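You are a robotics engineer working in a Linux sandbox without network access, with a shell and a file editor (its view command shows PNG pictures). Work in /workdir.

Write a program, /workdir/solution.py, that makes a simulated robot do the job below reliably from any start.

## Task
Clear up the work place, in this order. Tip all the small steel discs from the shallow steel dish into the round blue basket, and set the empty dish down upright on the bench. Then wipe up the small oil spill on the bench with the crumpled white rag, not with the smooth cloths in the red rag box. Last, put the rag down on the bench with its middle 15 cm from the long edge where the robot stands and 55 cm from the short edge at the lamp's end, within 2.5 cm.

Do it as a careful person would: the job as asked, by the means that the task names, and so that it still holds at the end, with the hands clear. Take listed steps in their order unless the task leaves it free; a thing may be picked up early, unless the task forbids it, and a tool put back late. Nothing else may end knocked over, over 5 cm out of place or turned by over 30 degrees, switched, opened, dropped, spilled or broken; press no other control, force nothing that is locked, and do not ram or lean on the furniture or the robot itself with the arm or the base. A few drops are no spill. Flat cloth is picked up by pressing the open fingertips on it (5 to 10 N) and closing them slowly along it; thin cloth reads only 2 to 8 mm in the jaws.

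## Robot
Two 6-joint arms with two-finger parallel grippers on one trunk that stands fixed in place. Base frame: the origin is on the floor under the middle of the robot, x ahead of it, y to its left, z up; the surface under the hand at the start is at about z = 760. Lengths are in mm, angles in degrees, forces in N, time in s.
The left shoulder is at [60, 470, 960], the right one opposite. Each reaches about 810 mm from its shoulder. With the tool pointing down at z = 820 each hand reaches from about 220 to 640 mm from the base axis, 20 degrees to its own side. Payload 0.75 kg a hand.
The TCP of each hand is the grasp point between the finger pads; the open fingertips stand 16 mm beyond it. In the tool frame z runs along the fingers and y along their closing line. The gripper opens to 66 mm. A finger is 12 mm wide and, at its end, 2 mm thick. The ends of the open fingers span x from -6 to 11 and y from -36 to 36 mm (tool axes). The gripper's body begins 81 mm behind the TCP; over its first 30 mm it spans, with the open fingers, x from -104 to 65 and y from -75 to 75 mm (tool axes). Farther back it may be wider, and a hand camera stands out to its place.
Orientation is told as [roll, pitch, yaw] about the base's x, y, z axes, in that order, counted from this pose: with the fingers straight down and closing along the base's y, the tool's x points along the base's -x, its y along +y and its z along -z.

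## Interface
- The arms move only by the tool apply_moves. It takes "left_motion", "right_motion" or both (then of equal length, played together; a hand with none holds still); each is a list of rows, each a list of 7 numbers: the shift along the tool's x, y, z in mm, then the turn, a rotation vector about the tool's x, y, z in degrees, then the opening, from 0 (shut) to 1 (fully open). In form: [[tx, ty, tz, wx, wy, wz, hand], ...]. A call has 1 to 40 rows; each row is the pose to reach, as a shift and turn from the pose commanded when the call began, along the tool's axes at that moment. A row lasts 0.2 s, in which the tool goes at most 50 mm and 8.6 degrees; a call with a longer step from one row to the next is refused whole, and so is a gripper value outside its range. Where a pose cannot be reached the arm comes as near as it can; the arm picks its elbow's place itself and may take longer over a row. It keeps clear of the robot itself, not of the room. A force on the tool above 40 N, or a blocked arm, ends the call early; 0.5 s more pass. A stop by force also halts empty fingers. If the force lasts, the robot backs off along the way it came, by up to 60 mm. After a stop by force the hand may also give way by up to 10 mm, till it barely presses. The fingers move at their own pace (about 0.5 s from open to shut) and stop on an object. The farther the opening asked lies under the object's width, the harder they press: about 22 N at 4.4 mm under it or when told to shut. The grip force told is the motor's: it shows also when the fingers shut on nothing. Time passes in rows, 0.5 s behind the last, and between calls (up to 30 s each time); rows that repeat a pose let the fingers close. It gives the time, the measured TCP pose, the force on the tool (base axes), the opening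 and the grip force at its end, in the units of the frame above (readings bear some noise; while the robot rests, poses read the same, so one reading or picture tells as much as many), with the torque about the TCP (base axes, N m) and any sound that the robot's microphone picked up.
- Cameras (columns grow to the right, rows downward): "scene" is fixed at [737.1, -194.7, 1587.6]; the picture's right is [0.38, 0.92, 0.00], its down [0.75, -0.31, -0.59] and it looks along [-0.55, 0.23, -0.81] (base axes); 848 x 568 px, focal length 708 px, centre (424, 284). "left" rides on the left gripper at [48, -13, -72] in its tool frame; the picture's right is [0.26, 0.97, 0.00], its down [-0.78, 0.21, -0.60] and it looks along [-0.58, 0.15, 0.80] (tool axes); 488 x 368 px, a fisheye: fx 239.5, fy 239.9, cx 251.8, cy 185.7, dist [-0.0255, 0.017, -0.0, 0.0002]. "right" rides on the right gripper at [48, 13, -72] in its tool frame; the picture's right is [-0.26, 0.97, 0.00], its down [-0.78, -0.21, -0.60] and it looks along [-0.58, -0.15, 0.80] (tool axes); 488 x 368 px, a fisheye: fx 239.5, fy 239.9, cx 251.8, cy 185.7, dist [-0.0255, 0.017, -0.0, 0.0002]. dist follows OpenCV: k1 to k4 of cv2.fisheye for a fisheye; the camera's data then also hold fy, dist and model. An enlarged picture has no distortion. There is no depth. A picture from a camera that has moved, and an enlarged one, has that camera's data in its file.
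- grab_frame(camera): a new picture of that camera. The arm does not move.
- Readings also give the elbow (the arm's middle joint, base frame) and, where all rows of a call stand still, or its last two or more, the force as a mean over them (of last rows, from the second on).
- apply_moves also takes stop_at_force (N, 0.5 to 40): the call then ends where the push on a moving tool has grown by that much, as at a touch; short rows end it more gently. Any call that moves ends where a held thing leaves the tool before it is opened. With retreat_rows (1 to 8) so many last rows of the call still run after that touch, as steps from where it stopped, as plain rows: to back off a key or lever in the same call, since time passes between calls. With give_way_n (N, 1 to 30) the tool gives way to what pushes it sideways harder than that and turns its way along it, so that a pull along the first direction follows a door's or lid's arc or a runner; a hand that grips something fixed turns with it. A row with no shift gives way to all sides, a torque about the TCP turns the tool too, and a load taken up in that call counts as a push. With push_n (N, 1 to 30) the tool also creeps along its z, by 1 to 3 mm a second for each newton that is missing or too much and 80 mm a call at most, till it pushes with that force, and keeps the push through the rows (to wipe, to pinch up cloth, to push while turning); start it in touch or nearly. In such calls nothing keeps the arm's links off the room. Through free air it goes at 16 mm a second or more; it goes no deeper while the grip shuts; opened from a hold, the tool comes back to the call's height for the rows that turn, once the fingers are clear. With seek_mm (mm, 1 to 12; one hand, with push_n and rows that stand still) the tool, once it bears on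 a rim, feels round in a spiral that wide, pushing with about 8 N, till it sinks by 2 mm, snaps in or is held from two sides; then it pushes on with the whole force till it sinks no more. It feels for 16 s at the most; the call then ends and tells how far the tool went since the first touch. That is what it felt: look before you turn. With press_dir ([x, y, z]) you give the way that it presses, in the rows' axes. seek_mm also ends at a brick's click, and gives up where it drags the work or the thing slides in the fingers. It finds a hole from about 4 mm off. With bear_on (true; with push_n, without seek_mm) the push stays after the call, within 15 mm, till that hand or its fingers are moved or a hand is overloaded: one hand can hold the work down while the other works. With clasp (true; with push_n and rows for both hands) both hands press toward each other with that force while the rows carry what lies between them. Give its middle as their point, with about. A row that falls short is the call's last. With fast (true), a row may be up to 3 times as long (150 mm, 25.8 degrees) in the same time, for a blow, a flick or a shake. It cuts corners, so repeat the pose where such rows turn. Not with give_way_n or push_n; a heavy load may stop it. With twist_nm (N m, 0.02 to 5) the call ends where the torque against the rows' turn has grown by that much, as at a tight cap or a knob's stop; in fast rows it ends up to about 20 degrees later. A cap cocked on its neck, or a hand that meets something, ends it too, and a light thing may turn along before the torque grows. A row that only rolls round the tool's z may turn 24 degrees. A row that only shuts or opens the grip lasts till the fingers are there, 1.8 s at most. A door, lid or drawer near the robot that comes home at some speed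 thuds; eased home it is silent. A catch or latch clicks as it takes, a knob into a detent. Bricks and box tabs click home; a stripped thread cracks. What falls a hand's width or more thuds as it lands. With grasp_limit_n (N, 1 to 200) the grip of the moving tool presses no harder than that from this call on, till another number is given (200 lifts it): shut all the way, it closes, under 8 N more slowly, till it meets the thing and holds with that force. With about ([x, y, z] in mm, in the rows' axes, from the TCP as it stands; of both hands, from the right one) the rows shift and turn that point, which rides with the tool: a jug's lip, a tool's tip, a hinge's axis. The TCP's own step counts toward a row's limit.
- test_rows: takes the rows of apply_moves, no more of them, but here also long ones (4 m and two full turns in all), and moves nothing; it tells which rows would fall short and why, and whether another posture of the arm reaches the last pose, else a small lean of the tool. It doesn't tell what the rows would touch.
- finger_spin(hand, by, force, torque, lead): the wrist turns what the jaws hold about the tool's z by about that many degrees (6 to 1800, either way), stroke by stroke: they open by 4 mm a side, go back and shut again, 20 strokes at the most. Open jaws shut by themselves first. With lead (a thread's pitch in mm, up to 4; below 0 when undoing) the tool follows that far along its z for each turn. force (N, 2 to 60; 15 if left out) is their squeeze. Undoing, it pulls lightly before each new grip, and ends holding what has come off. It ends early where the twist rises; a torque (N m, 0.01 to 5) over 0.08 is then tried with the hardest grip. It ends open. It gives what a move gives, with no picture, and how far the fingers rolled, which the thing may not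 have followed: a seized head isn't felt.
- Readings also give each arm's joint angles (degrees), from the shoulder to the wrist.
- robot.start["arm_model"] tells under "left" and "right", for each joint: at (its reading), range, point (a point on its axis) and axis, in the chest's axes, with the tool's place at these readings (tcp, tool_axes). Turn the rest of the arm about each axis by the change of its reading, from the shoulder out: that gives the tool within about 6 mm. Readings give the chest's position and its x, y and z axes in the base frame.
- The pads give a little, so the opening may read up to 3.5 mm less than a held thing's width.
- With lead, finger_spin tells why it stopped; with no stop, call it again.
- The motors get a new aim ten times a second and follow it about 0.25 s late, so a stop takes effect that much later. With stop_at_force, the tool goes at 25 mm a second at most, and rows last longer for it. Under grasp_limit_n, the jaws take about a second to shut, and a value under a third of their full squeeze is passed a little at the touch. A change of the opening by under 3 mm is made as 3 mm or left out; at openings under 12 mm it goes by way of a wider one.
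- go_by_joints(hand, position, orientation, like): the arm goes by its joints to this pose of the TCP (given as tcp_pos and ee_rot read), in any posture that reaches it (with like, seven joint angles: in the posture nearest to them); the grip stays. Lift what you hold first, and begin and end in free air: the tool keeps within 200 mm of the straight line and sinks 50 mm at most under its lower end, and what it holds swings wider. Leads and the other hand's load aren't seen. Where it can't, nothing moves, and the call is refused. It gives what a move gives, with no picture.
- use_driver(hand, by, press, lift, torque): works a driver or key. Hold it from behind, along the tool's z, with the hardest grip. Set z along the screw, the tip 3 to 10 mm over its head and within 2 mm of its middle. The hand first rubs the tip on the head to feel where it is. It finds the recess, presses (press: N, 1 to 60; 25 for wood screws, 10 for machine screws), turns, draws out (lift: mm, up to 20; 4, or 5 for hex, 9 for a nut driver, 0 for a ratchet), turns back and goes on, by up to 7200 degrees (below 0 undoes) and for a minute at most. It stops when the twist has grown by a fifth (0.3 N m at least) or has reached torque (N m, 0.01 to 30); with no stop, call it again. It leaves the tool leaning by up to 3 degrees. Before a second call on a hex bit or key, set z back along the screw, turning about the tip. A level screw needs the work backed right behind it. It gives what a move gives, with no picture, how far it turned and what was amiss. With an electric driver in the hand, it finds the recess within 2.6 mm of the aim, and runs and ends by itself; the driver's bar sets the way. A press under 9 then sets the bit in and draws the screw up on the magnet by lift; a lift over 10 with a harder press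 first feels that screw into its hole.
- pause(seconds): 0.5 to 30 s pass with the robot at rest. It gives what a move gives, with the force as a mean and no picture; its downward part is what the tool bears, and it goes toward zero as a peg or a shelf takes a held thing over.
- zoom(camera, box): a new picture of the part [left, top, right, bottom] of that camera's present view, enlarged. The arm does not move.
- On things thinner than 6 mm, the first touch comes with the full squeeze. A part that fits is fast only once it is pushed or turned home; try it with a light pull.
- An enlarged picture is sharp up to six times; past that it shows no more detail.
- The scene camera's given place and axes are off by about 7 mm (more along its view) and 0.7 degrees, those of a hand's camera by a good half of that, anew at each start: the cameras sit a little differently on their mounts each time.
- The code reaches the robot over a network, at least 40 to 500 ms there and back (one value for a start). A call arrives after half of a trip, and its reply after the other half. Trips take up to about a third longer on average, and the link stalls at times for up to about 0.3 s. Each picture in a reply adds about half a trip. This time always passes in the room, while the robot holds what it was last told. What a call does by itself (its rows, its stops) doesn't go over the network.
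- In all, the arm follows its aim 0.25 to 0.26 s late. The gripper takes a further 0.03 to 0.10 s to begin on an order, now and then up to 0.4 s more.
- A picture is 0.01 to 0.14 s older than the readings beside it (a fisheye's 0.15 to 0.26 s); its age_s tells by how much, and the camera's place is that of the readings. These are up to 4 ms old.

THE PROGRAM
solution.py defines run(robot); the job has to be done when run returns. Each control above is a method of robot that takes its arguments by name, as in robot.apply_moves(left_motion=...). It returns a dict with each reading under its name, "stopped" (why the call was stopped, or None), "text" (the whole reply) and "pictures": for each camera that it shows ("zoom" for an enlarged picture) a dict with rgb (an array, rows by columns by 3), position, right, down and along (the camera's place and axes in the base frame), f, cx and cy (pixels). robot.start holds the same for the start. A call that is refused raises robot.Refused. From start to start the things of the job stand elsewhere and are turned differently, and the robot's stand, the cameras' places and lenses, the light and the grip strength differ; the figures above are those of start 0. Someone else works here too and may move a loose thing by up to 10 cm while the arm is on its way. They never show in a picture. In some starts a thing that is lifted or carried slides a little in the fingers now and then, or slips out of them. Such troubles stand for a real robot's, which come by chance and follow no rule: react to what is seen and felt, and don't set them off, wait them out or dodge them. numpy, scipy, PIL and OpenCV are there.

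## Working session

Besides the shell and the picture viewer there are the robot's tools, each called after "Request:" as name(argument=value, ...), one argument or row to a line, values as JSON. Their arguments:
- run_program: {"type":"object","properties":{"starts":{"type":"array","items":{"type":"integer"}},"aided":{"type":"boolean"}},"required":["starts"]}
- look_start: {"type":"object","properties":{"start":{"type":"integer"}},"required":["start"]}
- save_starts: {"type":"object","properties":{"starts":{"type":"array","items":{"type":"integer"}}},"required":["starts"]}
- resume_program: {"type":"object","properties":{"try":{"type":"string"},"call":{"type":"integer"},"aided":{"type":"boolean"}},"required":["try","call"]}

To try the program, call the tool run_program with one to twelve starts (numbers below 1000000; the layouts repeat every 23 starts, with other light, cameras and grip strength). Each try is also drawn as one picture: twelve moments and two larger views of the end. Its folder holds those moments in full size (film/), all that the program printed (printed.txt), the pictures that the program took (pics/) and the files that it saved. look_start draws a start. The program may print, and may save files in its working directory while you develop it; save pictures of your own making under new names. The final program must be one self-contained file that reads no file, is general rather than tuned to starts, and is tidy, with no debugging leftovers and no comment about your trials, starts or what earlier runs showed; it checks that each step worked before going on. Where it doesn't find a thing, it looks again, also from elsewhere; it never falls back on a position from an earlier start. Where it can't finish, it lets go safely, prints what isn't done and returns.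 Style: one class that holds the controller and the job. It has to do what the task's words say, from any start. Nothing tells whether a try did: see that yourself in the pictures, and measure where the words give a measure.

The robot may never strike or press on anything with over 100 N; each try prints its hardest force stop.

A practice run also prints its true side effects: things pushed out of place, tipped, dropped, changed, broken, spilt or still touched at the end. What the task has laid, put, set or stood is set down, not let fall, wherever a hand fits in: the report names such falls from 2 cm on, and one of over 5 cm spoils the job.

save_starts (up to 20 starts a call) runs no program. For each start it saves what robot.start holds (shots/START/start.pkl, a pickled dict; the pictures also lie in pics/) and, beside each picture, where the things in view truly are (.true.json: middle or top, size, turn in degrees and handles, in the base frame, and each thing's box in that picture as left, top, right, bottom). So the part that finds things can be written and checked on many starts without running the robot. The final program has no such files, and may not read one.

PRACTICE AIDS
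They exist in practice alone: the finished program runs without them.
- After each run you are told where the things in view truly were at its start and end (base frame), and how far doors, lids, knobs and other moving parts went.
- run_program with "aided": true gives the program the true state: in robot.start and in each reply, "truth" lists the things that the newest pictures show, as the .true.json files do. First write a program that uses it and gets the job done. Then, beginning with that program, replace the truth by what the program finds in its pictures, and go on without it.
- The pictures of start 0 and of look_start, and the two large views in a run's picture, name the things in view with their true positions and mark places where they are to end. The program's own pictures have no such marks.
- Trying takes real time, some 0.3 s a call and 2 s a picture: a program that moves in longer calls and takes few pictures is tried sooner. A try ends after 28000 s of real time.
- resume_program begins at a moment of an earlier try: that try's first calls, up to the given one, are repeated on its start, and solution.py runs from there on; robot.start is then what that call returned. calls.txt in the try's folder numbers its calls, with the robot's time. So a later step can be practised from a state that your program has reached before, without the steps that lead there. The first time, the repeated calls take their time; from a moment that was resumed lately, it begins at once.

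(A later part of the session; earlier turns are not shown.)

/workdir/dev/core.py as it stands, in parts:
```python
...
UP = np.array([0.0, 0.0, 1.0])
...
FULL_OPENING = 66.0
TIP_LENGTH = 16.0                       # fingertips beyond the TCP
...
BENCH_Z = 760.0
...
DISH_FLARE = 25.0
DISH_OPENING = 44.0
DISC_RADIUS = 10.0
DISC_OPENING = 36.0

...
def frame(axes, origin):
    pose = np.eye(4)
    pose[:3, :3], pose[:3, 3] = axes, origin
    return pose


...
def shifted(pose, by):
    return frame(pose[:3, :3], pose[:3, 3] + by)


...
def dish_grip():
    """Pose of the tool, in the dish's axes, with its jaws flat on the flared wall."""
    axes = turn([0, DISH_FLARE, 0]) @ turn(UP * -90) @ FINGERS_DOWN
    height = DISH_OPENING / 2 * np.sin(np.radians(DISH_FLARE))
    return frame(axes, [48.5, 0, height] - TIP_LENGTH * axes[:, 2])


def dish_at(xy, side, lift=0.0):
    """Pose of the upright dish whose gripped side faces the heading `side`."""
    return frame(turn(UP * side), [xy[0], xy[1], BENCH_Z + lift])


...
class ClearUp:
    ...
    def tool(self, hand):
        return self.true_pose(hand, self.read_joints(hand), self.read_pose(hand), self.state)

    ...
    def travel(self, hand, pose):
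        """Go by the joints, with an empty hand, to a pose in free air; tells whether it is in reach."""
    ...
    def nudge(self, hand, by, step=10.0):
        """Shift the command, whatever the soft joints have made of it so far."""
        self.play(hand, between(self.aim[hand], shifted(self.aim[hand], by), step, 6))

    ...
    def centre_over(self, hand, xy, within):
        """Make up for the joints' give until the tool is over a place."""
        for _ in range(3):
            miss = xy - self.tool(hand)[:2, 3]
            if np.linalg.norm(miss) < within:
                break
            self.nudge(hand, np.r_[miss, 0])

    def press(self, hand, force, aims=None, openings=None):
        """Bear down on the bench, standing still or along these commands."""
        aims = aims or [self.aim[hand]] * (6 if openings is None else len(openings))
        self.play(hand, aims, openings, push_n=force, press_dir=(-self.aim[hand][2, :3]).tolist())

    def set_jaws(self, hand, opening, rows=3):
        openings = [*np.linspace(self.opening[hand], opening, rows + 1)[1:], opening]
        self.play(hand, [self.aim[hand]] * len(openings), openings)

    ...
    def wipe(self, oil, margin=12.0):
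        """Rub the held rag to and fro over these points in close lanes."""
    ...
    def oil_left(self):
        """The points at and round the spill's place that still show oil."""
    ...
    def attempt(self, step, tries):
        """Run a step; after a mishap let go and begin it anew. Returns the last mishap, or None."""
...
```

```bash
cd /workdir && sed -n 420,860p dev/core.py
```

```text
        if name in RIMS:
            return RIMS[name][0] - np.linalg.norm(points - state[MAP_STATE[name]], axis=-1)
        inward = heading(state[SKEW] + (0 if name == "long" else -90))[:2]
        return points @ inward - state[MAP_STATE[name][0]]

    def camera_pose(self, view, state):
        mount = state[ARM_STATE[view.hand] + MOUNT]
        mounted = frame(turn(mount[3:]) @ view.mounted[:3, :3], view.mounted[:3, 3] + mount[:3])
        return self.true_pose(view.hand, view.joints, view.read, state) @ mounted

    def fuse_edges(self, view, name, edges):
        """Refine the map and the arm's errors by one thing's edges. A rim may have been moved."""
        def misfit(state):
            points = on_level(self.camera_pose(view, state), edges.lines, edges.z)
            return self.inside(name, points, state) / edges.grain

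        index = np.r_[ARM_STATE[view.hand] + np.arange(18), MAP_STATE[name], SKEW]
        fused = name in self.mapped and self.fuse(misfit, index, gate=30)
        if not fused and (name in RIMS or name not in self.mapped):
            self.relocate(name, edges.centre if name in RIMS else
                          self.where(name) + self.inside(name, edges.points).mean())
            fused = self.fuse(misfit, index, gate=30)
        view.pose = self.camera_pose(view, self.state)
        return fused

    def fuse_fingertips(self, view):
        """Find the camera's place on the hand from the corners of the open fingertips."""
        corners, seen = TIP_CORNER * [[1, -1, 1], [1, 1, 1]], []
        tool = self.tool(view.hand)
        light = cv2.GaussianBlur(view.rgb.max(2).astype(np.float32), (0, 0), 0.7)
        for corner in corners:
            guess, beyond = project(view, place(tool, [corner, corner + [1, 0, 1]]))
            left, top = np.round(guess).astype(int) - 32
            patch = cv2.resize(light[top:top + 64, left:left + 64], None, fx=4, fy=4)
            dark, bright = np.percentile(patch, [8, 60])
            finger = cv2.morphologyEx((patch < dark + 0.4 * (bright - dark)).astype(np.uint8), cv2.MORPH_OPEN,
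                                      cv2.getStructuringElement(cv2.MORPH_ELLIPSE, (9, 9)))
            count, labels, stats, _ = cv2.connectedComponentsWithStats(finger)
            if count < 2 or bright - dark < 35:
                return
            pixels = np.argwhere(labels == 1 + stats[1:, cv2.CC_STAT_AREA].argmax())[:, ::-1]
            out = pixels @ unit(beyond - guess)
            seen.append((pixels[out > out.max() - 1.5].mean(0) + 0.5) / 4 + [left, top])

        def misfit(state):
            camera = SimpleNamespace(**{**vars(view), "pose": self.camera_pose(view, state)})
            tips = place(self.true_pose(view.hand, view.joints, view.read, state), corners)
            return (project(camera, tips) - seen).ravel()

        if self.fuse(misfit, ARM_STATE[view.hand] + MOUNT, gate=20):
            self.mount_known.add(view.hand)
            view.pose = self.camera_pose(view, self.state)

    # Seeing

    def view_of(self, hand, picture):
        """A hand camera's picture with its true pose and the mask of what the hand hides."""
        read = self.read_pose(hand)
        given = frame(turn(turn_of(np.c_[picture["right"], picture["down"], picture["along"]])), picture["position"])
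        view = SimpleNamespace(
            hand=hand, rgb=picture["rgb"], joints=self.read_joints(hand), read=read, seen=set(),
            mounted=np.linalg.inv(read) @ given, centre=np.array([picture["cx"], picture["cy"]]),
            focal=np.array([picture["f"], picture.get("fy", picture["f"])]),
            dist=picture["dist"] if picture.get("model") == "fisheye" else None)
        view.pose = self.camera_pose(view, self.state)
        if hand not in self.mount_known and view.dist is not None and self.opening[hand] == 1:
            self.fuse_fingertips(view)
        hidden = np.zeros(view.rgb.shape[:2], np.uint8)
        half = self.reading[hand + "_width"] / 2
        for side in (-1, 1):
            finger = [[x, side * (half + y), z] for low, high, thick, z in
                      ((-5, 9, 4, 18), (-18, 33, 35, -42), (-25, 30, 45, -62)) for x in (low, high) for y in (-1, thick)]
            outline = project(view, place(self.tool(hand), finger)).clip(-1e4, 1e4)
            cv2.fillConvexPoly(hidden, cv2.convexHull(outline.astype(np.int32)), 1)
        margin = 9 if hand in self.mount_known else 35
        view.hidden = cv2.dilate(hidden, np.ones((margin, margin), np.uint8), borderValue=1) > 0
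        if view.dist is not None:
            rows, cols = np.indices(hidden.shape)
            view.hidden |= (np.hypot(cols - view.centre[0], rows - view.centre[1]) > 245) | (rows > 0.9 * len(rows))
        view.colours = colours(view.rgb)
        return view

    def register(self, view, names):
        """Find these things in a picture and refine the map, and with it the picture's pose."""
        now, before = view.read, self.last_look[view.hand]
        moved = np.linalg.norm(now[:3, 3] - before[:3, 3]) + 3 * np.linalg.norm(turn_of(now[:3, :3] @ before[:3, :3].T))
        keep, index = np.exp(-0.02 - moved / 400), ARM_STATE[view.hand] + PLAY
        self.last_look[view.hand] = now
        self.state[index] *= keep
        self.cover[index, :] *= keep
        self.cover[:, index] *= keep
        self.cover[index, index] += (1 - keep ** 2) * PLAY_SPREAD ** 2
        view.pose = self.camera_pose(view, self.state)
        for name in names:
            edges = self.find_rim(view, name) if name in RIMS else self.find_border(view, name)
            if edges is not None and self.fuse_edges(view, name, edges):
                view.seen.add(name)
                self.mapped.add(name)

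    def find_border(self, view, name):
        red, green, _ = view.rgb.astype(np.float32).transpose(2, 0, 1)
        plain = cv2.erode((view.colours.bench & ~view.hidden).astype(np.uint8), np.ones((3, 3), np.uint8))
        lines = sight_lines(view, np.argwhere(plain)[::5, ::-1] + 0.5)
        top = on_level(view.pose, lines[lines @ view.pose[2, :3] < -0.3], BENCH_Z)
        if len(top) < 500:
            return None
        return border(edge_points(view, green - red, BENCH_Z, 5), 0 if name == "long" else -90, top)

    def find_rim(self, view, name):
        radius, z = RIMS[name]
        red, green, blue = view.rgb.astype(np.float32).transpose(2, 0, 1)
        edges = edge_points(view, red - green if name == "dish" else blue - green, z, 4)
        for share, centre, rim in circles(edges, radius):
            if np.median(rim.grain) > 3.5 or (name in self.mapped and np.linalg.norm(centre - self.where(name)) > 200):
                continue
            if name == "dish":
                inner = self.sample(view, view.colours.white, ring(centre, [0.3 * radius, 0.6 * radius], z))
            else:
                inner = self.sample(view, view.colours.blue, ring(centre, [0.95 * radius], z))
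            outer = self.sample(view, view.colours.bench, ring(centre, [radius + 4], z))
            if len(inner) > 8 and inner.mean() > 0.5 and share > 0.6 * outer.sum() / 36:
                rim.centre = centre
                return rim
        return None

    @staticmethod
    def sample(view, image, points):
        """An image's values at those of the points that the picture shows."""
        cols, rows = np.floor(project(view, points)).T
        shown = (rows >= 0) & (rows < image.shape[0]) & (cols >= 0) & (cols < image.shape[1])
        rows, cols = rows[shown].astype(int), cols[shown].astype(int)
        return image[rows, cols][~view.hidden[rows, cols]]

    @staticmethod
    def from_above(view, image, z):
        """An image laid onto the map's cells at the level z, and the mask of the cells that it shows."""
        points = np.dstack([CELLS, np.full(CELLS.shape[:2], z)])
        pixels = (project(view, points) - 0.5).astype(np.float32)
        shown = cv2.remap((~view.hidden).astype(np.uint8), pixels, None, cv2.INTER_NEAREST) > 0
        steep = unit(points - view.pose[:3, 3])[..., 2] < -0.4
        return cv2.remap(image.astype(np.float32), pixels, None, cv2.INTER_LINEAR), shown & steep

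    def take_in(self, hand, picture, names):
        view = self.view_of(hand, picture)
        self.register(view, names)
        for colour, top in ((view.colours.bench, BENCH_Z), (view.colours.white, FLAT_Z)):
            share, shown = self.from_above(view, colour, BENCH_Z)
            self.tops[shown & (share > 0.5) & (self.tops > top)] = top
        return view

    def look(self, hand, names=("basket", "dish", "long", "short"), at_rest=False):
        if not at_rest:
            self.call("pause", seconds=0.5)
        return self.take_in(hand, self.robot.grab_frame(camera=hand)["pictures"][hand], names)

    def close_view(self, hand, xy):
        """An enlarged picture of the bench round a place."""
        view = self.look(hand, ("basket", "long"))
        pixels = project(view, ring(xy, [75], BENCH_Z))
        box = np.r_[pixels.min(0), pixels.max(0)].clip(0, np.tile(view.rgb.shape[1::-1], 2))
        return self.view_of(hand, self.robot.zoom(camera=hand, box=box.astype(int).tolist())["pictures"]["zoom"])

    def discs_in_dish(self, view):
        """Whether the small dark holes of discs show on the dish's floor."""
        holes = cv2.morphologyEx(cv2.GaussianBlur(view.rgb.max(2), (0, 0), 0.8), cv2.MORPH_BLACKHAT, np.ones((9, 9)))
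        holes, shown = self.from_above(view, holes, BENCH_Z + 6)
        return bool(np.any(holes[shown & (self.inside("dish", CELLS) > 18)] > 28))

    def stray_discs(self, view):
        """Patches of one or some discs on what has been bare bench."""
        return [patch for patch in self.white_things(view, BENCH_Z + 2, 12)
                if 120 < patch.area < 4000 and patch.on_bench > 0.4 and self.inside("basket", patch.centre) < 25
                and self.inside("long", patch.centre) > 0 and np.linalg.norm(patch.centre - view.pose[:2, 3]) < 280
                and np.mean(self.tops[cell_of(patch.points)] == BENCH_Z) > 0.8]

    def white_things(self, view, z, thinnest, known=False):
        """White patches, parted wherever they are thinner than `thinnest`; `known` cells count as bench."""
        white, shown = self.from_above(view, view.colours.white, z)
        bench = (self.from_above(view, view.colours.bench, z)[0] > 0.5) | known
        white = (white > 0.5) & shown & (self.inside("dish", CELLS) < -6) & (self.inside("long", CELLS) > -25)
        white = closed(white, 4) & np.logical_not(known)
        return list(patches(white, depth_in(white) >= thinnest / 2, 1.1 * thinnest, bench, shown))

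    def rag_in(self, view, near=None):
        """The rag: a white patch on the bench that is smaller than a sheet of paper.

        Near the place where it was, it may also be bunched up or lie partly on paper that was seen before.
        """
        searches = [(40, False, 7000, 0.7), (64, False, 7000, 0.7)]
        if near is not None:
            searches.append((16, grown(self.paper, 8), 2000, 0.5))
        for thinnest, known, least, bare in searches:
            things = self.white_things(view, BENCH_Z + 8, thinnest, known)
            found = [patch for patch in things if least < patch.area < LARGEST_RAG and patch.on_bench > bare
                     and (near is None or np.linalg.norm(patch.centre - near) < 150)]
            if found:
                for patch in things:
                    self.paper[cell_of(patch.points)] |= patch.area > LARGEST_RAG and known is False
                return max(found, key=lambda patch: patch.area * patch.on_bench ** 2)
        return None

    def oil_in(self, view):
        """Patches that are yellower than the bench, and the mask of the cells that could be judged."""
        light, shown = self.from_above(view, (view.rgb / 255.0) ** 2.2, BENCH_Z)
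        bench = (self.from_above(view, view.colours.bench, BENCH_Z)[0] > 0.5) & shown
        white = self.from_above(view, view.colours.white, BENCH_Z)[0] > 0.5
        if bench.sum() < 500:
            return [], bench
        red, green, blue = cv2.GaussianBlur(light, (0, 0), 0.8).transpose(2, 0, 1)
        usual = np.median((green - red)[bench])
        yellow = (green - blue - np.median((green - blue)[bench]) / usual * (green - red)) / usual
        shown &= ~grown(opened(white, 14), 12) & (self.inside("basket", CELLS) < 0) & (self.inside("long", CELLS) > 8)
        oil = shown & (yellow > 0.12) & (green + blue - 2 * red < 1.75 * usual)
        return [patch for patch in patches(oil, grown(opened(oil, 2), 4), 2, bench | white, shown)
                if patch.on_bench > 0.6], shown

    def room(self, level):
        """For each cell, how far it lies outside all things that rise above a level; the dish does not count."""
        free = closed(self.tops <= level, 4) | (self.inside("dish", CELLS) > -10)
        free &= (self.inside("basket", CELLS) < -2) & (CELLS[..., 0] > PLATFORM_X)
        return depth_in(free) - depth_in(~free)

    @staticmethod
    def clearance(room, points):
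        """How far points stay from the things on the bench and from the robot's platform."""
        above = points[:, 2] - np.where(points[:, 0] < PLATFORM_X + 10, PLATFORM_Z, CLUTTER_Z)
        return np.maximum(room[cell_of(points)], above).min()

    def goal(self):
        inward = np.array([heading(self.state[SKEW] + angle)[:2] for angle in (0, -90)])
        return np.linalg.solve(inward, np.r_[self.where("long"), self.where("short")] + GOAL)

    def free_spot(self, near, radius, allowed=True):
        """The nearest place with bare bench all round it, or else the roomiest one near by."""
        room = np.minimum(self.room(BENCH_Z), self.inside("long", CELLS) + 5)
        cost = np.linalg.norm(CELLS - near, axis=2) + 8 * np.maximum(radius - room, 0) + np.where(allowed, 0, 1e3)
        return CELLS[np.unravel_index(cost.argmin(), cost.shape)]

    # Moving

    def call(self, control, **arguments):
        self.reading = getattr(self.robot, control)(**arguments)
        return not self.reading["stopped"]

    def holds(self, hand):
        return self.opening[hand] == 0 and 0.8 < self.reading[hand + "_width"] < 30

    def travel(self, hand, pose):
        """Go by the joints, with an empty hand, to a pose in free air; tells whether it is in reach."""
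        joints = self.joints_for(hand, pose)
        if joints is None:
            return False
        self.rise(hand, 125)
        aim = self.forward(hand, joints)[0]
        angles = Rotation.from_matrix(aim[:3, :3] @ FINGERS_DOWN).as_euler("xyz", degrees=True)
        if not self.call("go_by_joints", hand=hand, position=aim[:3, 3].tolist(), orientation=angles.tolist(),
                         like=np.insert(joints, 2, 0).tolist()):
            self.aim[hand] = self.read_pose(hand)
            raise RuntimeError(f"the {hand} arm was stopped on its way")
        self.aim[hand] = aim
        return True

    def play(self, hand, aims, openings=None, **options):
        """Send commanded poses as rows. With push_n, the rows go on at the height that the push has found."""
        openings = [self.opening[hand]] * len(aims) if openings is None else openings
        start = self.aim[hand]
        for first in range(0, len(aims), 40):
            rows = []
            for aim, opening in zip(aims[first:first + 40], openings[first:]):
                step = np.linalg.inv(start) @ aim
                rows.append([*step[:3, 3].tolist(), *turn_of(step[:3, :3]).tolist(), float(opening)])
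            done = self.call("apply_moves", **{hand + "_motion": rows}, **options)
            start, self.aim[hand], self.opening[hand] = aim, aim, opening
            if not done:
                self.aim[hand] = self.read_pose(hand)
                if self.reading[hand + "_width"] > 30:
                    self.opening[hand] = min(self.reading[hand + "_width"] / FULL_OPENING, 0.98)
                raise RuntimeError(self.reading["stopped"])
            if "push_n" in options:
                self.aim[hand] = shifted(aim, UP * (self.read_pose(hand)[2, 3] - aim[2, 3]))

    def aims_along(self, hand, poses, step, step_turn=6.0):
        """The commands that lead the tool on straight lines through these poses."""
        aims, joints, last = [self.aim[hand]], self.read_joints(hand), self.tool(hand)
        for pose in poses:
            path = self.joint_path(hand, between(last, pose, 40, 8), joints)
            if path is None:
                raise RuntimeError(f"the {hand} arm cannot reach that far")
            joints, last = path[-1], pose
            aims += between(aims[-1], self.forward(hand, joints)[0], step, step_turn)
        return aims[1:]

    def move(self, hand, poses, step=30.0, step_turn=6.0, opening=None):
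        aims = self.aims_along(hand, poses, step, step_turn)
        self.play(hand, aims, None if opening is None else [opening] * len(aims))

    def nudge(self, hand, by, step=10.0):
        """Shift the command, whatever the soft joints have made of it so far."""
        self.play(hand, between(self.aim[hand], shifted(self.aim[hand], by), step, 6))

    def rise(self, hand, height):
        """Go straight up, if the tool is lower than this over the bench."""
        short = BENCH_Z + height - self.aim[hand][2, 3]
        if short > 10:
            self.nudge(hand, UP * short, 25)

    def centre_over(self, hand, xy, within):
        """Make up for the joints' give until the tool is over a place."""
        for _ in range(3):
            miss = xy - self.tool(hand)[:2, 3]
            if np.linalg.norm(miss) < within:
                break
            self.nudge(hand, np.r_[miss, 0])

    def press(self, hand, force, aims=None, openings=None):
        """Bear down on the bench, standing still or along these commands."""
        aims = aims or [self.aim[hand]] * (6 if openings is None else len(openings))
        self.play(hand, aims, openings, push_n=force, press_dir=(-self.aim[hand][2, :3]).tolist())

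    def set_jaws(self, hand, opening, rows=3):
        openings = [*np.linspace(self.opening[hand], opening, rows + 1)[1:], opening]
        self.play(hand, [self.aim[hand]] * len(openings), openings)

    def close_along_bench(self, hand, force):
        """Shut the fingers slowly while they bear down, and go on when a fold escapes them on the way."""
        for tries_left in range(6, -1, -1):
            opening = self.reading[hand + "_width"] / FULL_OPENING
            try:
                return self.press(hand, force, openings=np.r_[np.arange(opening, 0, -1 / 12)[1:], 0, 0, 0, 0])
            except RuntimeError as error:
                if "left the tool" not in str(error) or not tries_left:
                    raise

    def park(self, hand):
        self.travel(hand, tool_at((300, 330 if hand == "left" else -330), BENCH_Z + 290))

    def facing(self, hand, xy, height, pitch, swing=0.0):
        """Pose of a tool over a place, turned by `swing` from facing away from its shoulder."""
        away = xy - self.shoulder(hand)[:2]
        return tool_at(xy, BENCH_Z + height, np.degrees(np.arctan2(away[1], away[0])) + swing, pitch)

    def reaching(self, hand, xy):
        """The easiest pose with the fingertips on a place and the hand clear of things, or None."""
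        outward, room = unit(xy - self.shoulder(hand)[:2]), self.room(FLAT_Z)
        poses = []
        for pitch in (0, -8, 10, -16, 20, -24):
            for swing in (0, -30, 30, -60, 60, -90, 90):
                axes = self.facing(hand, xy, 0, pitch)[:3, :3] @ turn(UP * swing)
                pose = frame(axes, np.r_[xy, BENCH_Z] - TIP_LENGTH * axes[:, 2])
                lack = max(3 - self.clearance(room, place(pose, np.r_[HAND, FINGERS])), 0)
                poses.append((10 * lack + abs(pitch) + abs(swing) / 6, pose))
        for _, pose in sorted(poses, key=lambda option: option[0])[:20]:
            if all(self.at_ease(hand, shifted(pose, [*outward * 20, up])) for up in (0, 120)):
                return pose
        return None

    def hand_for(self, xy, hands=("left", "right")):
        """The first of these hands that reaches a place, and its pose there."""
        for hand in hands:
            pose = self.reaching(hand, xy)
            if pose is not None:
                return hand, pose
        raise RuntimeError("a thing lies out of reach")

    # Searching

    def look_down_on(self, hand, xy, height=220.0, swing=0.0):
        """Look at a place so that it shows just over the gap between the open fingers."""
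        side = -1 if hand == "left" else 1
        for pitch in (0, -10, -20, -30):
            pose = self.facing(hand, xy, height, pitch, swing)
            camera, line = place(pose, [48, 13 * side, -72]), pose[:3, :3] @ [-0.3, -0.1 * side, 1]
            foot = camera[:2] + line[:2] * (BENCH_Z - camera[2]) / line[2]
            if self.travel(hand, shifted(pose, [*(xy - foot), 0])):
                break
        return self.look(hand)

    def views_round(self, hand, xy, height=220.0):
        """Looks at a place: first from above, then from all round it."""
        yield self.look_down_on(hand, xy, height)
        yield self.look_down_on(hand, xy, 270, 40)
        for angle in (0, 90, -90, 180):
            aside = xy + 110 * heading(angle)[:2]
            yield self.look_down_on(hand, aside.clip([PLATFORM_X + 60, -480], [600, 480]), 240)

    def find(self, name, height=220.0):
        """A picture from above that shows the dish or the basket."""
        for view in self.views_round("left", self.where(name), height):
            if name in view.seen:
                return view
        raise RuntimeError(f"the {name} was not found")

    def find_rag(self, hand):
        """The rag, seen whole, near the place where it was last."""
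        for view in self.views_round(hand, self.rag):
            rag = self.rag_in(view, self.rag)
            if rag is not None and (rag.cut > 0.1 or np.linalg.norm(rag.centre - self.rag) > 50):
                rag = self.rag_in(self.look_down_on(hand, rag.centre, 240), rag.centre)
            if rag is not None and rag.cut < 0.3:
                self.rag = rag.centre
                return rag
        raise RuntimeError("the rag was not found")

    def survey(self):
        """Map the bench's edges, the dish and the basket, and learn the left arm's errors on the way."""
        self.park("right")
        edge = self.where("long")[0] if "long" in self.mapped else PLATFORM_X
        stations = ((150, 400, 270, 70, 0), (130, 380, 200, 10, 15), (140, 170, 190, -55, 10), (120, 170, 220, 0, 15),
                    (190, 440, 230, 100, 0), (90, 450, 200, 60, -10), (150, 20, 250, -45, 10), (230, 260, 250, 0, 20))
        for count, (x, y, height, yaw, pitch) in enumerate(stations, 1):
            self.travel("left", tool_at((edge + x, y), BENCH_Z + height, yaw, pitch))
            self.look("left")
            if count >= 4 and self.mapped == set(MAP_STATE):
                return
        raise RuntimeError("not found: " + ", ".join(sorted(set(MAP_STATE) - self.mapped)))

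    # The dish and its discs

    def grip_side(self, xy, liked):
        """The heading of that side of a dish at xy where the hand has most room."""
        room, scores = self.room(FLAT_Z), {}
        for side in range(-30, 211, 15):
            pose = dish_at(xy, side) @ dish_grip()
            outline = np.r_[HAND, FINGERS - np.sign(FINGERS) * [0, (FULL_OPENING - DISH_OPENING) / 2, 0]]
            if all(self.at_ease("left", shifted(pose, UP * up)) for up in (0, 130)):
                scores[side] = min(self.clearance(room, place(pose, outline)), 25) - abs(side - liked) / 30
        if not scores:
            raise RuntimeError("the dish is out of reach")
        return max(scores, key=scores.get)

    def grasp_dish(self):
        """Take the dish by its wall, after a last look from close by."""
        for _ in range(4):
            centre = self.where("dish")
            side = self.grip_side(centre, 150)
            hover = dish_at(centre, side) @ dish_grip() @ frame(np.eye(3), [0, 0, -45])
            self.travel("left", shifted(hover, UP * 80))
            self.move("left", [hover], step=15, opening=DISH_OPENING / FULL_OPENING)
            if "dish" not in self.look("left", ("basket", "dish", "long")).seen:
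                self.find("dish")
            elif np.linalg.norm(self.where("dish") - centre) < 12:
```

```bash
cd /workdir && sed -n 860,1400p dev/core.py; cat dev/wrap.py; cat dev/mk.sh
```

```text
            elif np.linalg.norm(self.where("dish") - centre) < 12:
                break
        else:
            raise RuntimeError("the dish was not found from close by")
        target = (dish_at(self.where("dish"), side) @ dish_grip())[:3, 3]
        self.nudge("left", target + 7 * UP - self.tool("left")[:3, 3], step=8)
        self.centre_over("left", target[:2], 6)
        self.press("left", 2)
        self.set_jaws("left", 0, 4)
        if not self.holds("left"):
            raise RuntimeError("the fingers missed the dish")
        self.holding["left"] = "dish"
        self.tops[self.inside("dish", CELLS) > -10] = BENCH_Z
        return side

    def pour_poses(self, lip_side, toward):
        """Tool poses that tilt the dish over its lip at `lip_side`, as low over the basket as is safe."""
        poses, lip = [], RIMS["dish"][0] * heading(lip_side) + UP * (RIMS["dish"][1] - BENCH_Z)
        for tilt in range(32, 121, 4):
            axes = turn(np.cross(UP, heading(toward)) * tilt) @ turn(UP * (toward - lip_side))
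            dish = frame(axes, np.r_[self.where("basket"), 0] - 22 * heading(toward) * min(tilt / 90, 1) - axes @ lip)
            tool = dish @ dish_grip()
            poses.append(shifted(tool, UP * max(CLUTTER_Z + 15 - place(tool, HAND)[:, 2].min(),
                                                RIMS["basket"][1] + 22 - place(dish, DISH)[:, 2].min())))
        return poses

    def plan_pour(self, start):
        for lip_side in (-135, -120, -105, -90):
            for toward in (40, 50, 60, 70, 80, 30):
                poses = self.pour_poses(lip_side, toward)
                way = between(start, shifted(poses[0], UP * 20), 40, 8) + poses
                if self.joint_path("left", way + [shifted(pose, UP * 30) for pose in poses[::-1]], None):
                    return poses
        raise RuntimeError("the basket is out of reach")

    def watch_basket(self):
        """Set the right hand's camera where it sees the basket beside the pouring hand."""
        for x, y, yaw in ((-20, -290, 78), (30, -250, 95), (-70, -300, 60)):
            self.travel("right", tool_at(self.where("basket") + [x, y], BENCH_Z + 240, yaw))
            if "basket" in self.look("right", ("basket", "long")).seen:
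                return
        raise RuntimeError("the basket was not found")

    def pour(self, side):
        """Lift the held dish, tip it over the basket, and bring it back the same way to just over the bench."""
        home, basket = self.where("dish"), self.where("basket")
        raised = dish_at(home, side, 105) @ dish_grip()
        poses = self.plan_pour(raised)
        self.move("left", [raised, shifted(poses[0], UP * 20), poses[3]], step=22, step_turn=7)
        self.trail.append(home)
        self.look("right", ("basket",), at_rest=True)
        if np.linalg.norm(self.where("basket") - basket) > 12:
            raise RuntimeError("the basket was moved")
        self.move("left", poses[5:12:2] + poses[12:], step=20, step_turn=8.4)
        back = [shifted(pose, UP * 25) for pose in poses[-3::-2]]
        self.move("left", back + [raised, dish_at(home, side, 14) @ dish_grip()], step=30, step_turn=8.4)

    def dish_spot(self):
        """A free place for the dish that is out of the rag's way."""
        return self.free_spot(self.goal() + [80, 165], 75, np.linalg.norm(CELLS - self.goal(), axis=2) > 170)

    def set_dish_down(self, spot):
        """Carry the held dish to a spot, low where the way is free, and let go of it on the bench."""
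        dish = self.tool("left") @ np.linalg.inv(dish_grip())
        here, side = dish[:2, 3], np.degrees(np.arctan2(dish[1, 0], dish[0, 0]))
        end_side = self.grip_side(spot, (side + 90) % 360 - 90)
        free = self.room(BENCH_Z)[cell_of(np.linspace(here, spot, 20))].min() > RIMS["dish"][0]
        lift = 14 if free and dish[2, 3] < BENCH_Z + 40 else 105
        stages = [dish_at(here, side, lift), dish_at(spot, end_side, lift), dish_at(spot, end_side, 6)]
        self.move("left", [stage @ dish_grip() for stage in stages], step=30, step_turn=7)
        self.press("left", 2)
        if not self.holds("left"):
            raise RuntimeError("the dish has left the fingers")
        self.set_jaws("left", DISH_OPENING / FULL_OPENING)
        self.holding["left"] = None
        self.relocate("dish", spot)
        away = shifted(self.aim["left"], -60 * self.aim["left"][:3, 2] + 10 * UP)
        self.play("left", between(self.aim["left"], away, 12, 6) + between(away, shifted(away, UP * 70), 25, 6))
        self.set_jaws("left", 1, 1)

    def empty_dish(self):
        """Pour until the dish stands empty and upright at its spot."""
        for _ in range(5):
            full = self.discs_in_dish(self.find("dish", 170))
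            if not full and np.linalg.norm(self.where("dish") - self.dish_spot()) < 50:
                return
            if full:
                self.watch_basket()
            side = self.grasp_dish()
            if full:
                self.pour(side)
            self.set_dish_down(self.dish_spot())
        raise RuntimeError("discs stay in the dish")

    def fetch_disc(self, xy):
        """Go for one of the discs that a close look shows round a place; tells whether there was one."""
        hand, pose = self.hand_for(xy)
        self.park("right" if hand == "left" else "left")
        self.travel(hand, shifted(pose, UP * 130))
        self.move(hand, [shifted(pose, UP * 75)], step=15)
        discs = [outermost_disc(patch.points) for patch in self.stray_discs(self.look(hand, ("basket", "long")))
                 if np.linalg.norm(patch.centre - xy) < 50 and patch.cut < 0.3]
        free = [disc for disc in discs if self.inside("basket", disc) < -DISC_RADIUS]
        if not free:
            if discs:
                self.undone.add("put in a disc that lies under the basket's rim")
            return False
        pose = self.hand_for(free[0], [hand])[1]
        hover = pose @ frame(np.eye(3), [0, 0, -70])
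        self.move(hand, [hover, shifted(pose, UP * 8)], step=10, opening=DISC_OPENING / FULL_OPENING)
        self.centre_over(hand, pose[:2, 3], 3)
        self.press(hand, 4)
        self.holding[hand] = "disc"
        self.close_along_bench(hand, 4)
        self.nudge(hand, hover[:3, 3] - pose[:3, 3], 15)
        self.let_go(hand)
        return True

    def lay_disc_in(self, hand):
        """Let go of the held disc just over the basket's floor."""
        poses = [self.facing(hand, self.where("basket"), 42, pitch) for pitch in (0, -8, -16, -24)]
        low = next((pose for pose in poses if self.at_ease(hand, shifted(pose, UP * 100))), poses[-1])
        self.rise(hand, 135)
        self.move(hand, [shifted(low, UP * 90), low], step=20)
        self.set_jaws(hand, DISC_OPENING / FULL_OPENING)
        self.rise(hand, 135)

    def gather_discs(self):
        """Look along the dish's way and round the basket for discs that fell beside it, and put them in."""
        self.park("right")
        for xy in [*self.trail, self.where("basket") + [-110, -20], self.where("basket")]:
            for patch in self.stray_discs(self.look_down_on("left", xy)):
                if all(self.fetch_disc(patch.centre) for _ in range(14)):
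                    raise RuntimeError("discs stay beside the basket")

    # The rag

    def find_spill(self):
        """Look over the right of the bench for the spill and the rag."""
        edge = self.where("long")[0]
        stations = ((150, -100, 190, 45, 5), (130, -130, 190, 0, 18), (120, -30, 220, 20, 12), (140, -230, 230, 0, 12),
                    (200, -120, 250, 70, 10))
        for count, (x, y, height, yaw, pitch) in enumerate(stations, 1):
            self.travel("right", tool_at((edge + x, y), BENCH_Z + height, yaw, pitch))
            view = self.look("right", ("basket", "long"))
            rag = self.rag_in(view)
            spills = [patch for patch in self.oil_in(view)[0] if patch.area > 400 and patch.cut < 0.05
                      and np.linalg.norm(patch.centre - view.pose[:2, 3]) < 280]
            if spills:
                self.spill = max(spills, key=lambda patch: patch.area)
            if rag is not None:
                self.rag = rag.centre
            if count >= 2 and self.spill is not None and self.rag is not None:
                return
        raise RuntimeError("the spill was not found" if self.spill is None else "the rag was not found")

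    def pinch_rag(self, hand):
        """Press the open fingertips on the rag's middle, close them slowly and lift."""
        for _ in range(3):
            pose = self.hand_for(self.rag, [hand])[1]
            self.move(hand, [shifted(pose, UP * 54)], step=35)
            view = self.look(hand)
            if np.mean(np.r_[0, self.sample(view, view.colours.white, ring(self.rag, [8, 16], BENCH_Z + 8))]) > 0.7:
                break
            self.find_rag(hand)
        else:
            raise RuntimeError("the rag was not found from close by")
        self.move(hand, [shifted(pose, UP * 10)], step=10)
        self.press(hand, 6)
        self.holding[hand], self.rag_laid = "rag", False
        self.close_along_bench(hand, 7)
        self.nudge(hand, UP * 125, 20)
        if not self.holds(hand):
            raise RuntimeError("the fingers missed the rag")

    def lay_rag(self, hand, xy):
        """Lower the held rag onto a place and let go of it there."""
        pose = self.hand_for(xy, [hand])[1]
        self.rise(hand, 130)
        self.move(hand, [shifted(pose, UP * 114)], step=25)
        self.move(hand, [shifted(pose, UP * 8)], step=15)
        self.centre_over(hand, pose[:2, 3], 6)
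        if not self.holds(hand):
            raise RuntimeError("the rag has left the fingers")
        self.set_jaws(hand, 1)
        self.holding[hand], self.rag, self.rag_laid = None, xy, True
        self.rise(hand, 135)

    def wipe(self, oil, margin=12.0):
        """Rub the held rag to and fro over these points in close lanes."""
        pose = shifted(self.hand_for(oil.mean(0), ["right"])[1], UP * 3)
        across = unit(pose[:2, 1])
        along = np.array([across[1], -across[0]])
        depth, width = (oil - oil.mean(0)) @ along, (oil - oil.mean(0)) @ across
        corners = []
        for lane, level in enumerate(np.arange(depth.min() - margin / 2, depth.max() + margin, 6.0)):
            near = width[np.abs(depth - level) <= np.abs(depth - level).min() + margin]
            ends = [near.min() - margin, near.max() + margin][::1 if lane % 2 else -1]
            corners += [shifted(pose, [*(level * along + end * across), 0]) for end in ends]
        self.move("right", [shifted(corners[0], UP * 100), shifted(corners[0], UP * 6)], step=25)
        self.press("right", 6)
        lift = self.aim["right"][2, 3] - self.aims_along("right", corners[:1], 50)[-1][2, 3]
        self.press("right", 6, [shifted(aim, UP * lift) for aim in self.aims_along("right", corners, 14)])
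        self.nudge("right", UP * 125, 25)
        if not self.holds("right"):
            raise RuntimeError("the rag has left the fingers")

    def oil_left(self):
        """The points at and round the spill's place that still show oil."""
        for offset in ((25, -115), (-10, -130), (60, -100)):
            self.move("right", [tool_at(self.spill.centre + offset, BENCH_Z + 135)])
            found, shown = self.oil_in(self.close_view("right", self.spill.centre))
            if shown[cell_of(self.spill.points)].mean() > 0.95:
                return [patch.points for patch in found
                        if patch.cut < 0.1 and np.linalg.norm(patch.centre - self.spill.centre) < 70]
        raise RuntimeError("the wiped place could not be seen")

    def hand_over_spot(self):
        """A free place for the rag that both arms reach."""
        return self.free_spot([self.where("long")[0] + 85, 0], 75, self.inside("dish", CELLS) < -80)

    def wipe_up(self):
        """Wipe with the right hand until no oil shows, and leave the rag in the left hand's reach."""
        self.park("left")
        if self.spill is None or self.rag is None:
            self.find_spill()
        self.find_rag("right")
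        self.pinch_rag("right")
        left = []
        while left or self.passes < 3:
            if self.passes >= 9:
                self.undone.add("wipe off a last trace of oil")
                break
            self.wipe(np.concatenate([self.spill.points, *left]))
            self.passes += 1
            left = self.oil_left() if self.passes >= 2 else []
        self.lay_rag("right", self.hand_over_spot())

    def put_rag_away(self):
        """Lay the rag on its place, anew if it is seen to lie off it."""
        for allowed in (12, 12, 14, 16, 20):
            hand = self.hand_for(self.rag)[0]
            self.park("right" if hand == "left" else "left")
            miss = self.find_rag(hand).centre - self.goal()
            if self.rag_laid and np.linalg.norm(miss) < allowed:
                return
            self.pinch_rag(hand)
            self.lay_rag(hand, self.goal() if hand == "left" else self.hand_over_spot())
        raise RuntimeError("the rag does not stay on its place")

    # The job

    def let_go(self, hand):
        """Set down what a hand still holds, note where it lost a thing, and lift the open hand clear."""
        thing, self.holding[hand] = self.holding[hand], None
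        tool = self.tool(hand)
        if thing == "dish":
            self.trail.append(place(tool, np.linalg.inv(dish_grip())[:3, 3])[:2])
            if self.holds(hand):
                self.set_dish_down(self.free_spot(self.where("dish"), 70))
            else:
                self.relocate("dish", self.trail[-1])
        elif thing == "rag":
            self.rag = tool[:2, 3]
            if self.holds(hand):
                self.lay_rag(hand, self.free_spot(self.rag, 70))
        elif thing == "disc" and self.holds(hand):
            self.lay_disc_in(hand)
        elif self.holds(hand):
            for _ in range(3):
                self.press(hand, 2)
            self.set_jaws(hand, DISH_OPENING / FULL_OPENING)
        self.rise(hand, 135)
        if self.opening[hand] < 1:
            self.set_jaws(hand, 1, 1)

    def attempt(self, step, tries):
        """Run a step; after a mishap let go and begin it anew. Returns the last mishap, or None."""
        for _ in range(tries):
            try:
                return step()
            except (RuntimeError, self.robot.Refused) as error:
                mishap = str(error)
                print("MISHAP", step.__name__, mishap)
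            for hand in [*ARM_STATE] * 2:
                with suppress(RuntimeError, self.robot.Refused):
                    self.let_go(hand)
        return mishap

    def run(self):
        for hand in ARM_STATE:
            self.rag_in(self.take_in(hand, self.robot.start["pictures"][hand], ("basket", "dish", "long")))
        steps = ((self.survey, 2, "look over the bench"),
                 (self.empty_dish, 5, "empty the dish into the basket and set it down"),
                 (self.gather_discs, 5, "make sure that no disc lies beside the basket"),
                 (self.wipe_up, 6, "wipe up the oil"),
                 (self.put_rag_away, 6, "put the rag on its place"))
        for index, (step, tries, _) in enumerate(steps):
            mishap = self.attempt(step, tries)
            if mishap:
                print(f"Stopped: {mishap}.")
                self.undone.update(what for *_, what in steps[index:])
                break
        for hand in ARM_STATE:
            self.attempt(lambda: self.park(hand), 2)
        if self.undone:
            print("Not done: " + "; ".join(sorted(self.undone)) + ".")


def run(robot):
    ClearUp(robot).run()


# ---- development logging ----
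import pickle, traceback, time
DISH_ONLY = False
MISPOUR = False
T0 = time.time()
np.set_printoptions(precision=1, suppress=True, linewidth=200)
class Logged:
    def __init__(s, robot):
        s.r = robot; s.start = robot.start; s.Refused = robot.Refused; s.log = [dict(robot.start, call='start', args={})]; s.job = None; s.n = 0
    def __getattr__(s, name):
        def f(**a):
            import sys
            fr = sys._getframe(1); who = []
            while fr and len(who) < 2:
                if fr.f_code.co_name not in ('call', 'play', 'f', 'move', '<listcomp>'): who.append(fr.f_code.co_name)
                fr = fr.f_back
            r = getattr(s.r, name)(**a); s.n += 1
            s.log.append(dict(r, call=name, args=a, state=s.job.state.copy(), who=who))
            if 'time_s' in r and name != 'pause':
                h = a.get('hand') or ('left' if 'left_motion' in a else 'right'); j = s.job; old = j.reading; j.reading = r
                t = j.tool(h); j.reading = old
                extra = [l for l in r['text'].split('\n') if l and not l.startswith(('left_', 'right_', 'chest', 'time_s', 'left joints', 'right joints'))]
                print(f"#{s.n} {r['time_s']:5.1f} [{time.time() - T0:4.0f}] {'<'.join(who):24s} {h[0]} true", t[:3, 3], 'read', r[h + '_tcp_pos'], 'F', np.round(r[h + '_contact_force']), 'w', r[h + '_width'], r[h + '_gripper_force'], r['stopped'] or '', ' | '.join(extra)[:200])
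            return r
        return f
def run(robot):
    import sys
    real = sys.stdout; sys.stdout = open('log.txt', 'w')
    L = Logged(robot); job = L.job = ClearUp(L)
    reg = job.register
    def register(view, names):
        reg(view, names)
        print(f"   pic#{L.n} {view.hand} saw", sorted(view.seen), 'basket', job.where('basket'), 'dish', job.where('dish'), 'goal', job.goal(), 'skew', job.state[SKEW].round(1))
    job.register = register
    if DISH_ONLY: job.wipe_up = job.put_rag_away = lambda *a: None
    if MISPOUR:
        pp = job.pour_poses
        job.pour_poses = lambda *a: [shifted(p, [-135, 0, 0]) for p in pp(*a)]
    sd = job.stray_discs
    def stray_discs(v):
        r = sd(v); print('#   strays', [(p.centre.round().tolist(), int(p.area)) for p in r]); return r
    job.stray_discs = stray_discs
    try: job.run()
    except Exception: print(traceback.format_exc())
    finally:
        pickle.dump(L.log, open('log.pkl', 'wb')); sys.stdout.close(); sys.stdout = real
        print(''.join(l[:170].rstrip() + '\n' for l in open('log.txt') if not l.startswith(('#', '   pic')))[-900:], f'real {time.time() - T0:.0f} s')
#!/bin/sh
cd /workdir; cat dev/core.py dev/wrap.py > solution.py; python3 -m py_compile solution.py && rm -rf __pycache__
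```

```bash
cd /workdir && cp dev/core.py dev/core_018.py && python3 - <<'EOF'
import re
p='dev/core.py'; s=open(p).read()
def rep(a,b,n=1):
    global s
    assert s.count(a)==n,(a,s.count(a))
    s=s.replace(a,b)
rep('''DISH_OPENING = 44.0
''','''DISH_OPENING, DISH_RELEASE = 44.0, 28.0   # the jaws' gap on coming over the wall, and next to the grip
''')
rep('''    height = DISH_OPENING / 2 * np.sin(np.radians(DISH_FLARE))
    return frame(axes, [48.5, 0, height] - TIP_LENGTH * axes[:, 2])''',
'''    height = DISH_RELEASE / 2 * np.sin(np.radians(DISH_FLARE))
    return frame(axes, [47.5, 0, height] - TIP_LENGTH * axes[:, 2])''')
rep('''[0, 0, -45])
            self.travel("left", shifted(hover''','''[0, 0, -48])
            self.travel("left", shifted(hover''')
rep('''        self.nudge("left", target + 7 * UP - self.tool("left")[:3, 3], step=8)
        self.centre_over("left", target[:2], 6)
        self.press("left", 2)
''','''        self.nudge("left", target + 10 * UP - self.tool("left")[:3, 3], step=8)
        self.centre_over("left", target[:2], 6)
        self.set_jaws("left", DISH_RELEASE / FULL_OPENING, 2)
        self.press("left", 2)
''')
rep('dish_at(home, side, 14) @ dish_grip()], step=30','dish_at(home, side, LOW_CARRY) @ dish_grip()], step=30')
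rep('lift = 14 if free and dish[2, 3] < BENCH_Z + 40 else 105','lift = LOW_CARRY if free and dish[2, 3] < BENCH_Z + 2 * LOW_CARRY else HIGH_CARRY')
rep('raised = dish_at(home, side, 105)','raised = dish_at(home, side, HIGH_CARRY)')
rep('dish_at(spot, end_side, 6)]','dish_at(spot, end_side, 10)]')
rep('''        self.set_jaws("left", DISH_OPENING / FULL_OPENING)
        self.holding["left"] = None''','''        self.set_jaws("left", DISH_RELEASE / FULL_OPENING)
        self.holding["left"] = None''')
rep('''DISC_RADIUS = 10.0
''','''LOW_CARRY, HIGH_CARRY = 28.0, 105.0       # the dish's height over bare bench, and over the things on it
DISC_RADIUS = 10.0
''')
rep('''    def wipe(self, oil, margin=12.0):
        """Rub the held rag to and fro over these points in close lanes."""''','''    def wipe(self, oil, margin=14.0):
        """Rub the held rag to and fro over these points in close lanes, from the other side at each pass."""''')
rep('along = np.array([across[1], -across[0]])','along = np.array([across[1], -across[0]]) * (-1) ** self.passes')
rep('np.arange(depth.min() - margin / 2, depth.max() + margin, 6.0)','np.arange(depth.min() - margin / 2, depth.max() + margin + 3, 6.0)')
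rep('''        left = []
        while left or self.passes < 3:
            if self.passes >= 9:
                self.undone.add("wipe off a last trace of oil")
                break
            self.wipe(np.concatenate([self.spill.points, *left]))
            self.passes += 1
            left = self.oil_left() if self.passes >= 2 else []
''','''        left, clean_looks = [], 0
        while clean_looks < 2:
            self.wipe(np.concatenate([self.spill.points, *left]))
            self.passes += 1
            if self.passes >= 2:
                left = self.oil_left()
                clean_looks = 0 if left else clean_looks + 1
            if self.passes >= 9:
                break
        if left:
            self.undone.add("wipe off a last trace of oil")
''')
rep('''"""Wipe with the right hand until no oil shows, and leave the rag in the left hand's reach."""''',
    '''"""Wipe with the right hand until two looks in a row show no oil, and leave the rag for the left hand."""''')
rep('''        for index, (step, tries, _) in enumerate(steps):
            mishap = self.attempt(step, tries)
            if mishap:
                print(f"Stopped: {mishap}.")
                self.undone.update(what for *_, what in steps[index:])
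                break
''','''        for index, (step, tries, what) in enumerate(steps):
            mishap = self.attempt(step, tries)
            if mishap:
                print(f"Could not {what}: {mishap}.")
                self.undone.add(what)
            if mishap and step != self.gather_discs:
                self.undone.update(later for *_, later in steps[index:])
                break
''')
open(p,'w').write(s)
EOF
awk 'length>120{print FILENAME": "FNR": "length}' dev/core.py; sh dev/mk.sh; cat dev/ev.py; cat dev/hold2.py
```

```text
dev/core.py: 492: 121
from replay import *
import sys,os,re
ims=[]
for d in sorted(glob.glob(f'/workdir/runs/{sys.argv[1]}_start*'),key=lambda p:int(p.split('start')[-1])):
    run=os.path.basename(d); L=log(run)
    T=[(i,t) for i,r in enumerate(L) for t in (r.get('truth') or [])]
    b=[t['centre'] for i,t in T if t['name']=='blue basket']; o=np.array(b[0][:2])-[445,40]
    rag=[t['centre'] for i,t in T if t['name']=='white rag'][-1]
    who=[r.get('who',[''])[0]+'<'+r.get('who',['',''])[-1] for r in L]
    n=max(sum(t['name']=='sample disc' and np.linalg.norm(np.array(t['centre'][:2])-b[-1][:2])<60 for t in (r.get('truth') or [])) for r in L)
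    print(run,'rag err',np.array(rag[:2])-o-[345,270],'discs seen in basket',n,'passes',who.count('nudge<wipe'),'pinches',who.count('nudge<pinch_rag'),
      'closes',who.count('press<close_along_bench'),'fetch',who.count('travel<fetch_disc'),'looks',who.count('travel<look_down_on'),'thud',sum('thud' in r.get('text','') for r in L))
    z=[r['pictures']['zoom']['rgb'] for r in L if r['call']=='zoom'][-1]
    im=cv2.resize(z[...,::-1],(380,250)).copy(); cv2.putText(im,run,(4,240),0,.55,(0,255,255),1); ims.append(im)
while len(ims)%4: ims.append(ims[0]*0)
cv2.imwrite('/workdir/dev/t.png',np.vstack([np.hstack(ims[i:i+4]) for i in range(0,len(ims),4)]))
import sys,glob,os
from replay import *
for run in sys.argv[1:]:
    L=log(run); j=ClearUp(Replay(L)); print(run)
    for i,r in enumerate(L[1:],1):
        if r['call']!='apply_moves' or 'left_motion' not in r['args'] or not any('dish' in w for w in r['who']): continue
        j.reading=r; j.state=r['state']
        d=[t for t in r.get('truth',[]) if 'dish' in t['name']]
        if d and r['left_width']<50:
            T=j.tool('left'); c=(np.linalg.inv(T)@np.r_[d[0]['centre'],1])[:3]
            print('  ',i,r['who'][0],r['time_s'],'tool',T[:3,3],'dish',d[0]['centre'],'in tool',c,'tilt',d[0]['tilt'],'yaw',d[0]['yaw'],'w',r['left_width'],r['left_gripper_force'],np.round(r['left_contact_force']))
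```

```bash
cd /workdir && python3 - <<'EOF'
p='dev/core.py'; s=open(p).read()
a='''            finger = [[x, side * (half + y), z] for low, high, thick, z in
                      ((-5, 9, 4, 18), (-18, 33, 35, -42), (-25, 30, 45, -62)) for x in (low, high) for y in (-1, thick)]
'''
b='''            finger = [[x, side * (half + y), z]
                      for low, high, thick, z in ((-5, 9, 4, 18), (-18, 33, 35, -42), (-25, 30, 45, -62))
                      for x in (low, high) for y in (-1, thick)]
'''
assert a in s
open(p,'w').write(s.replace(a,b))
EOF
sh dev/mk.sh
```

```text
(no output)
```

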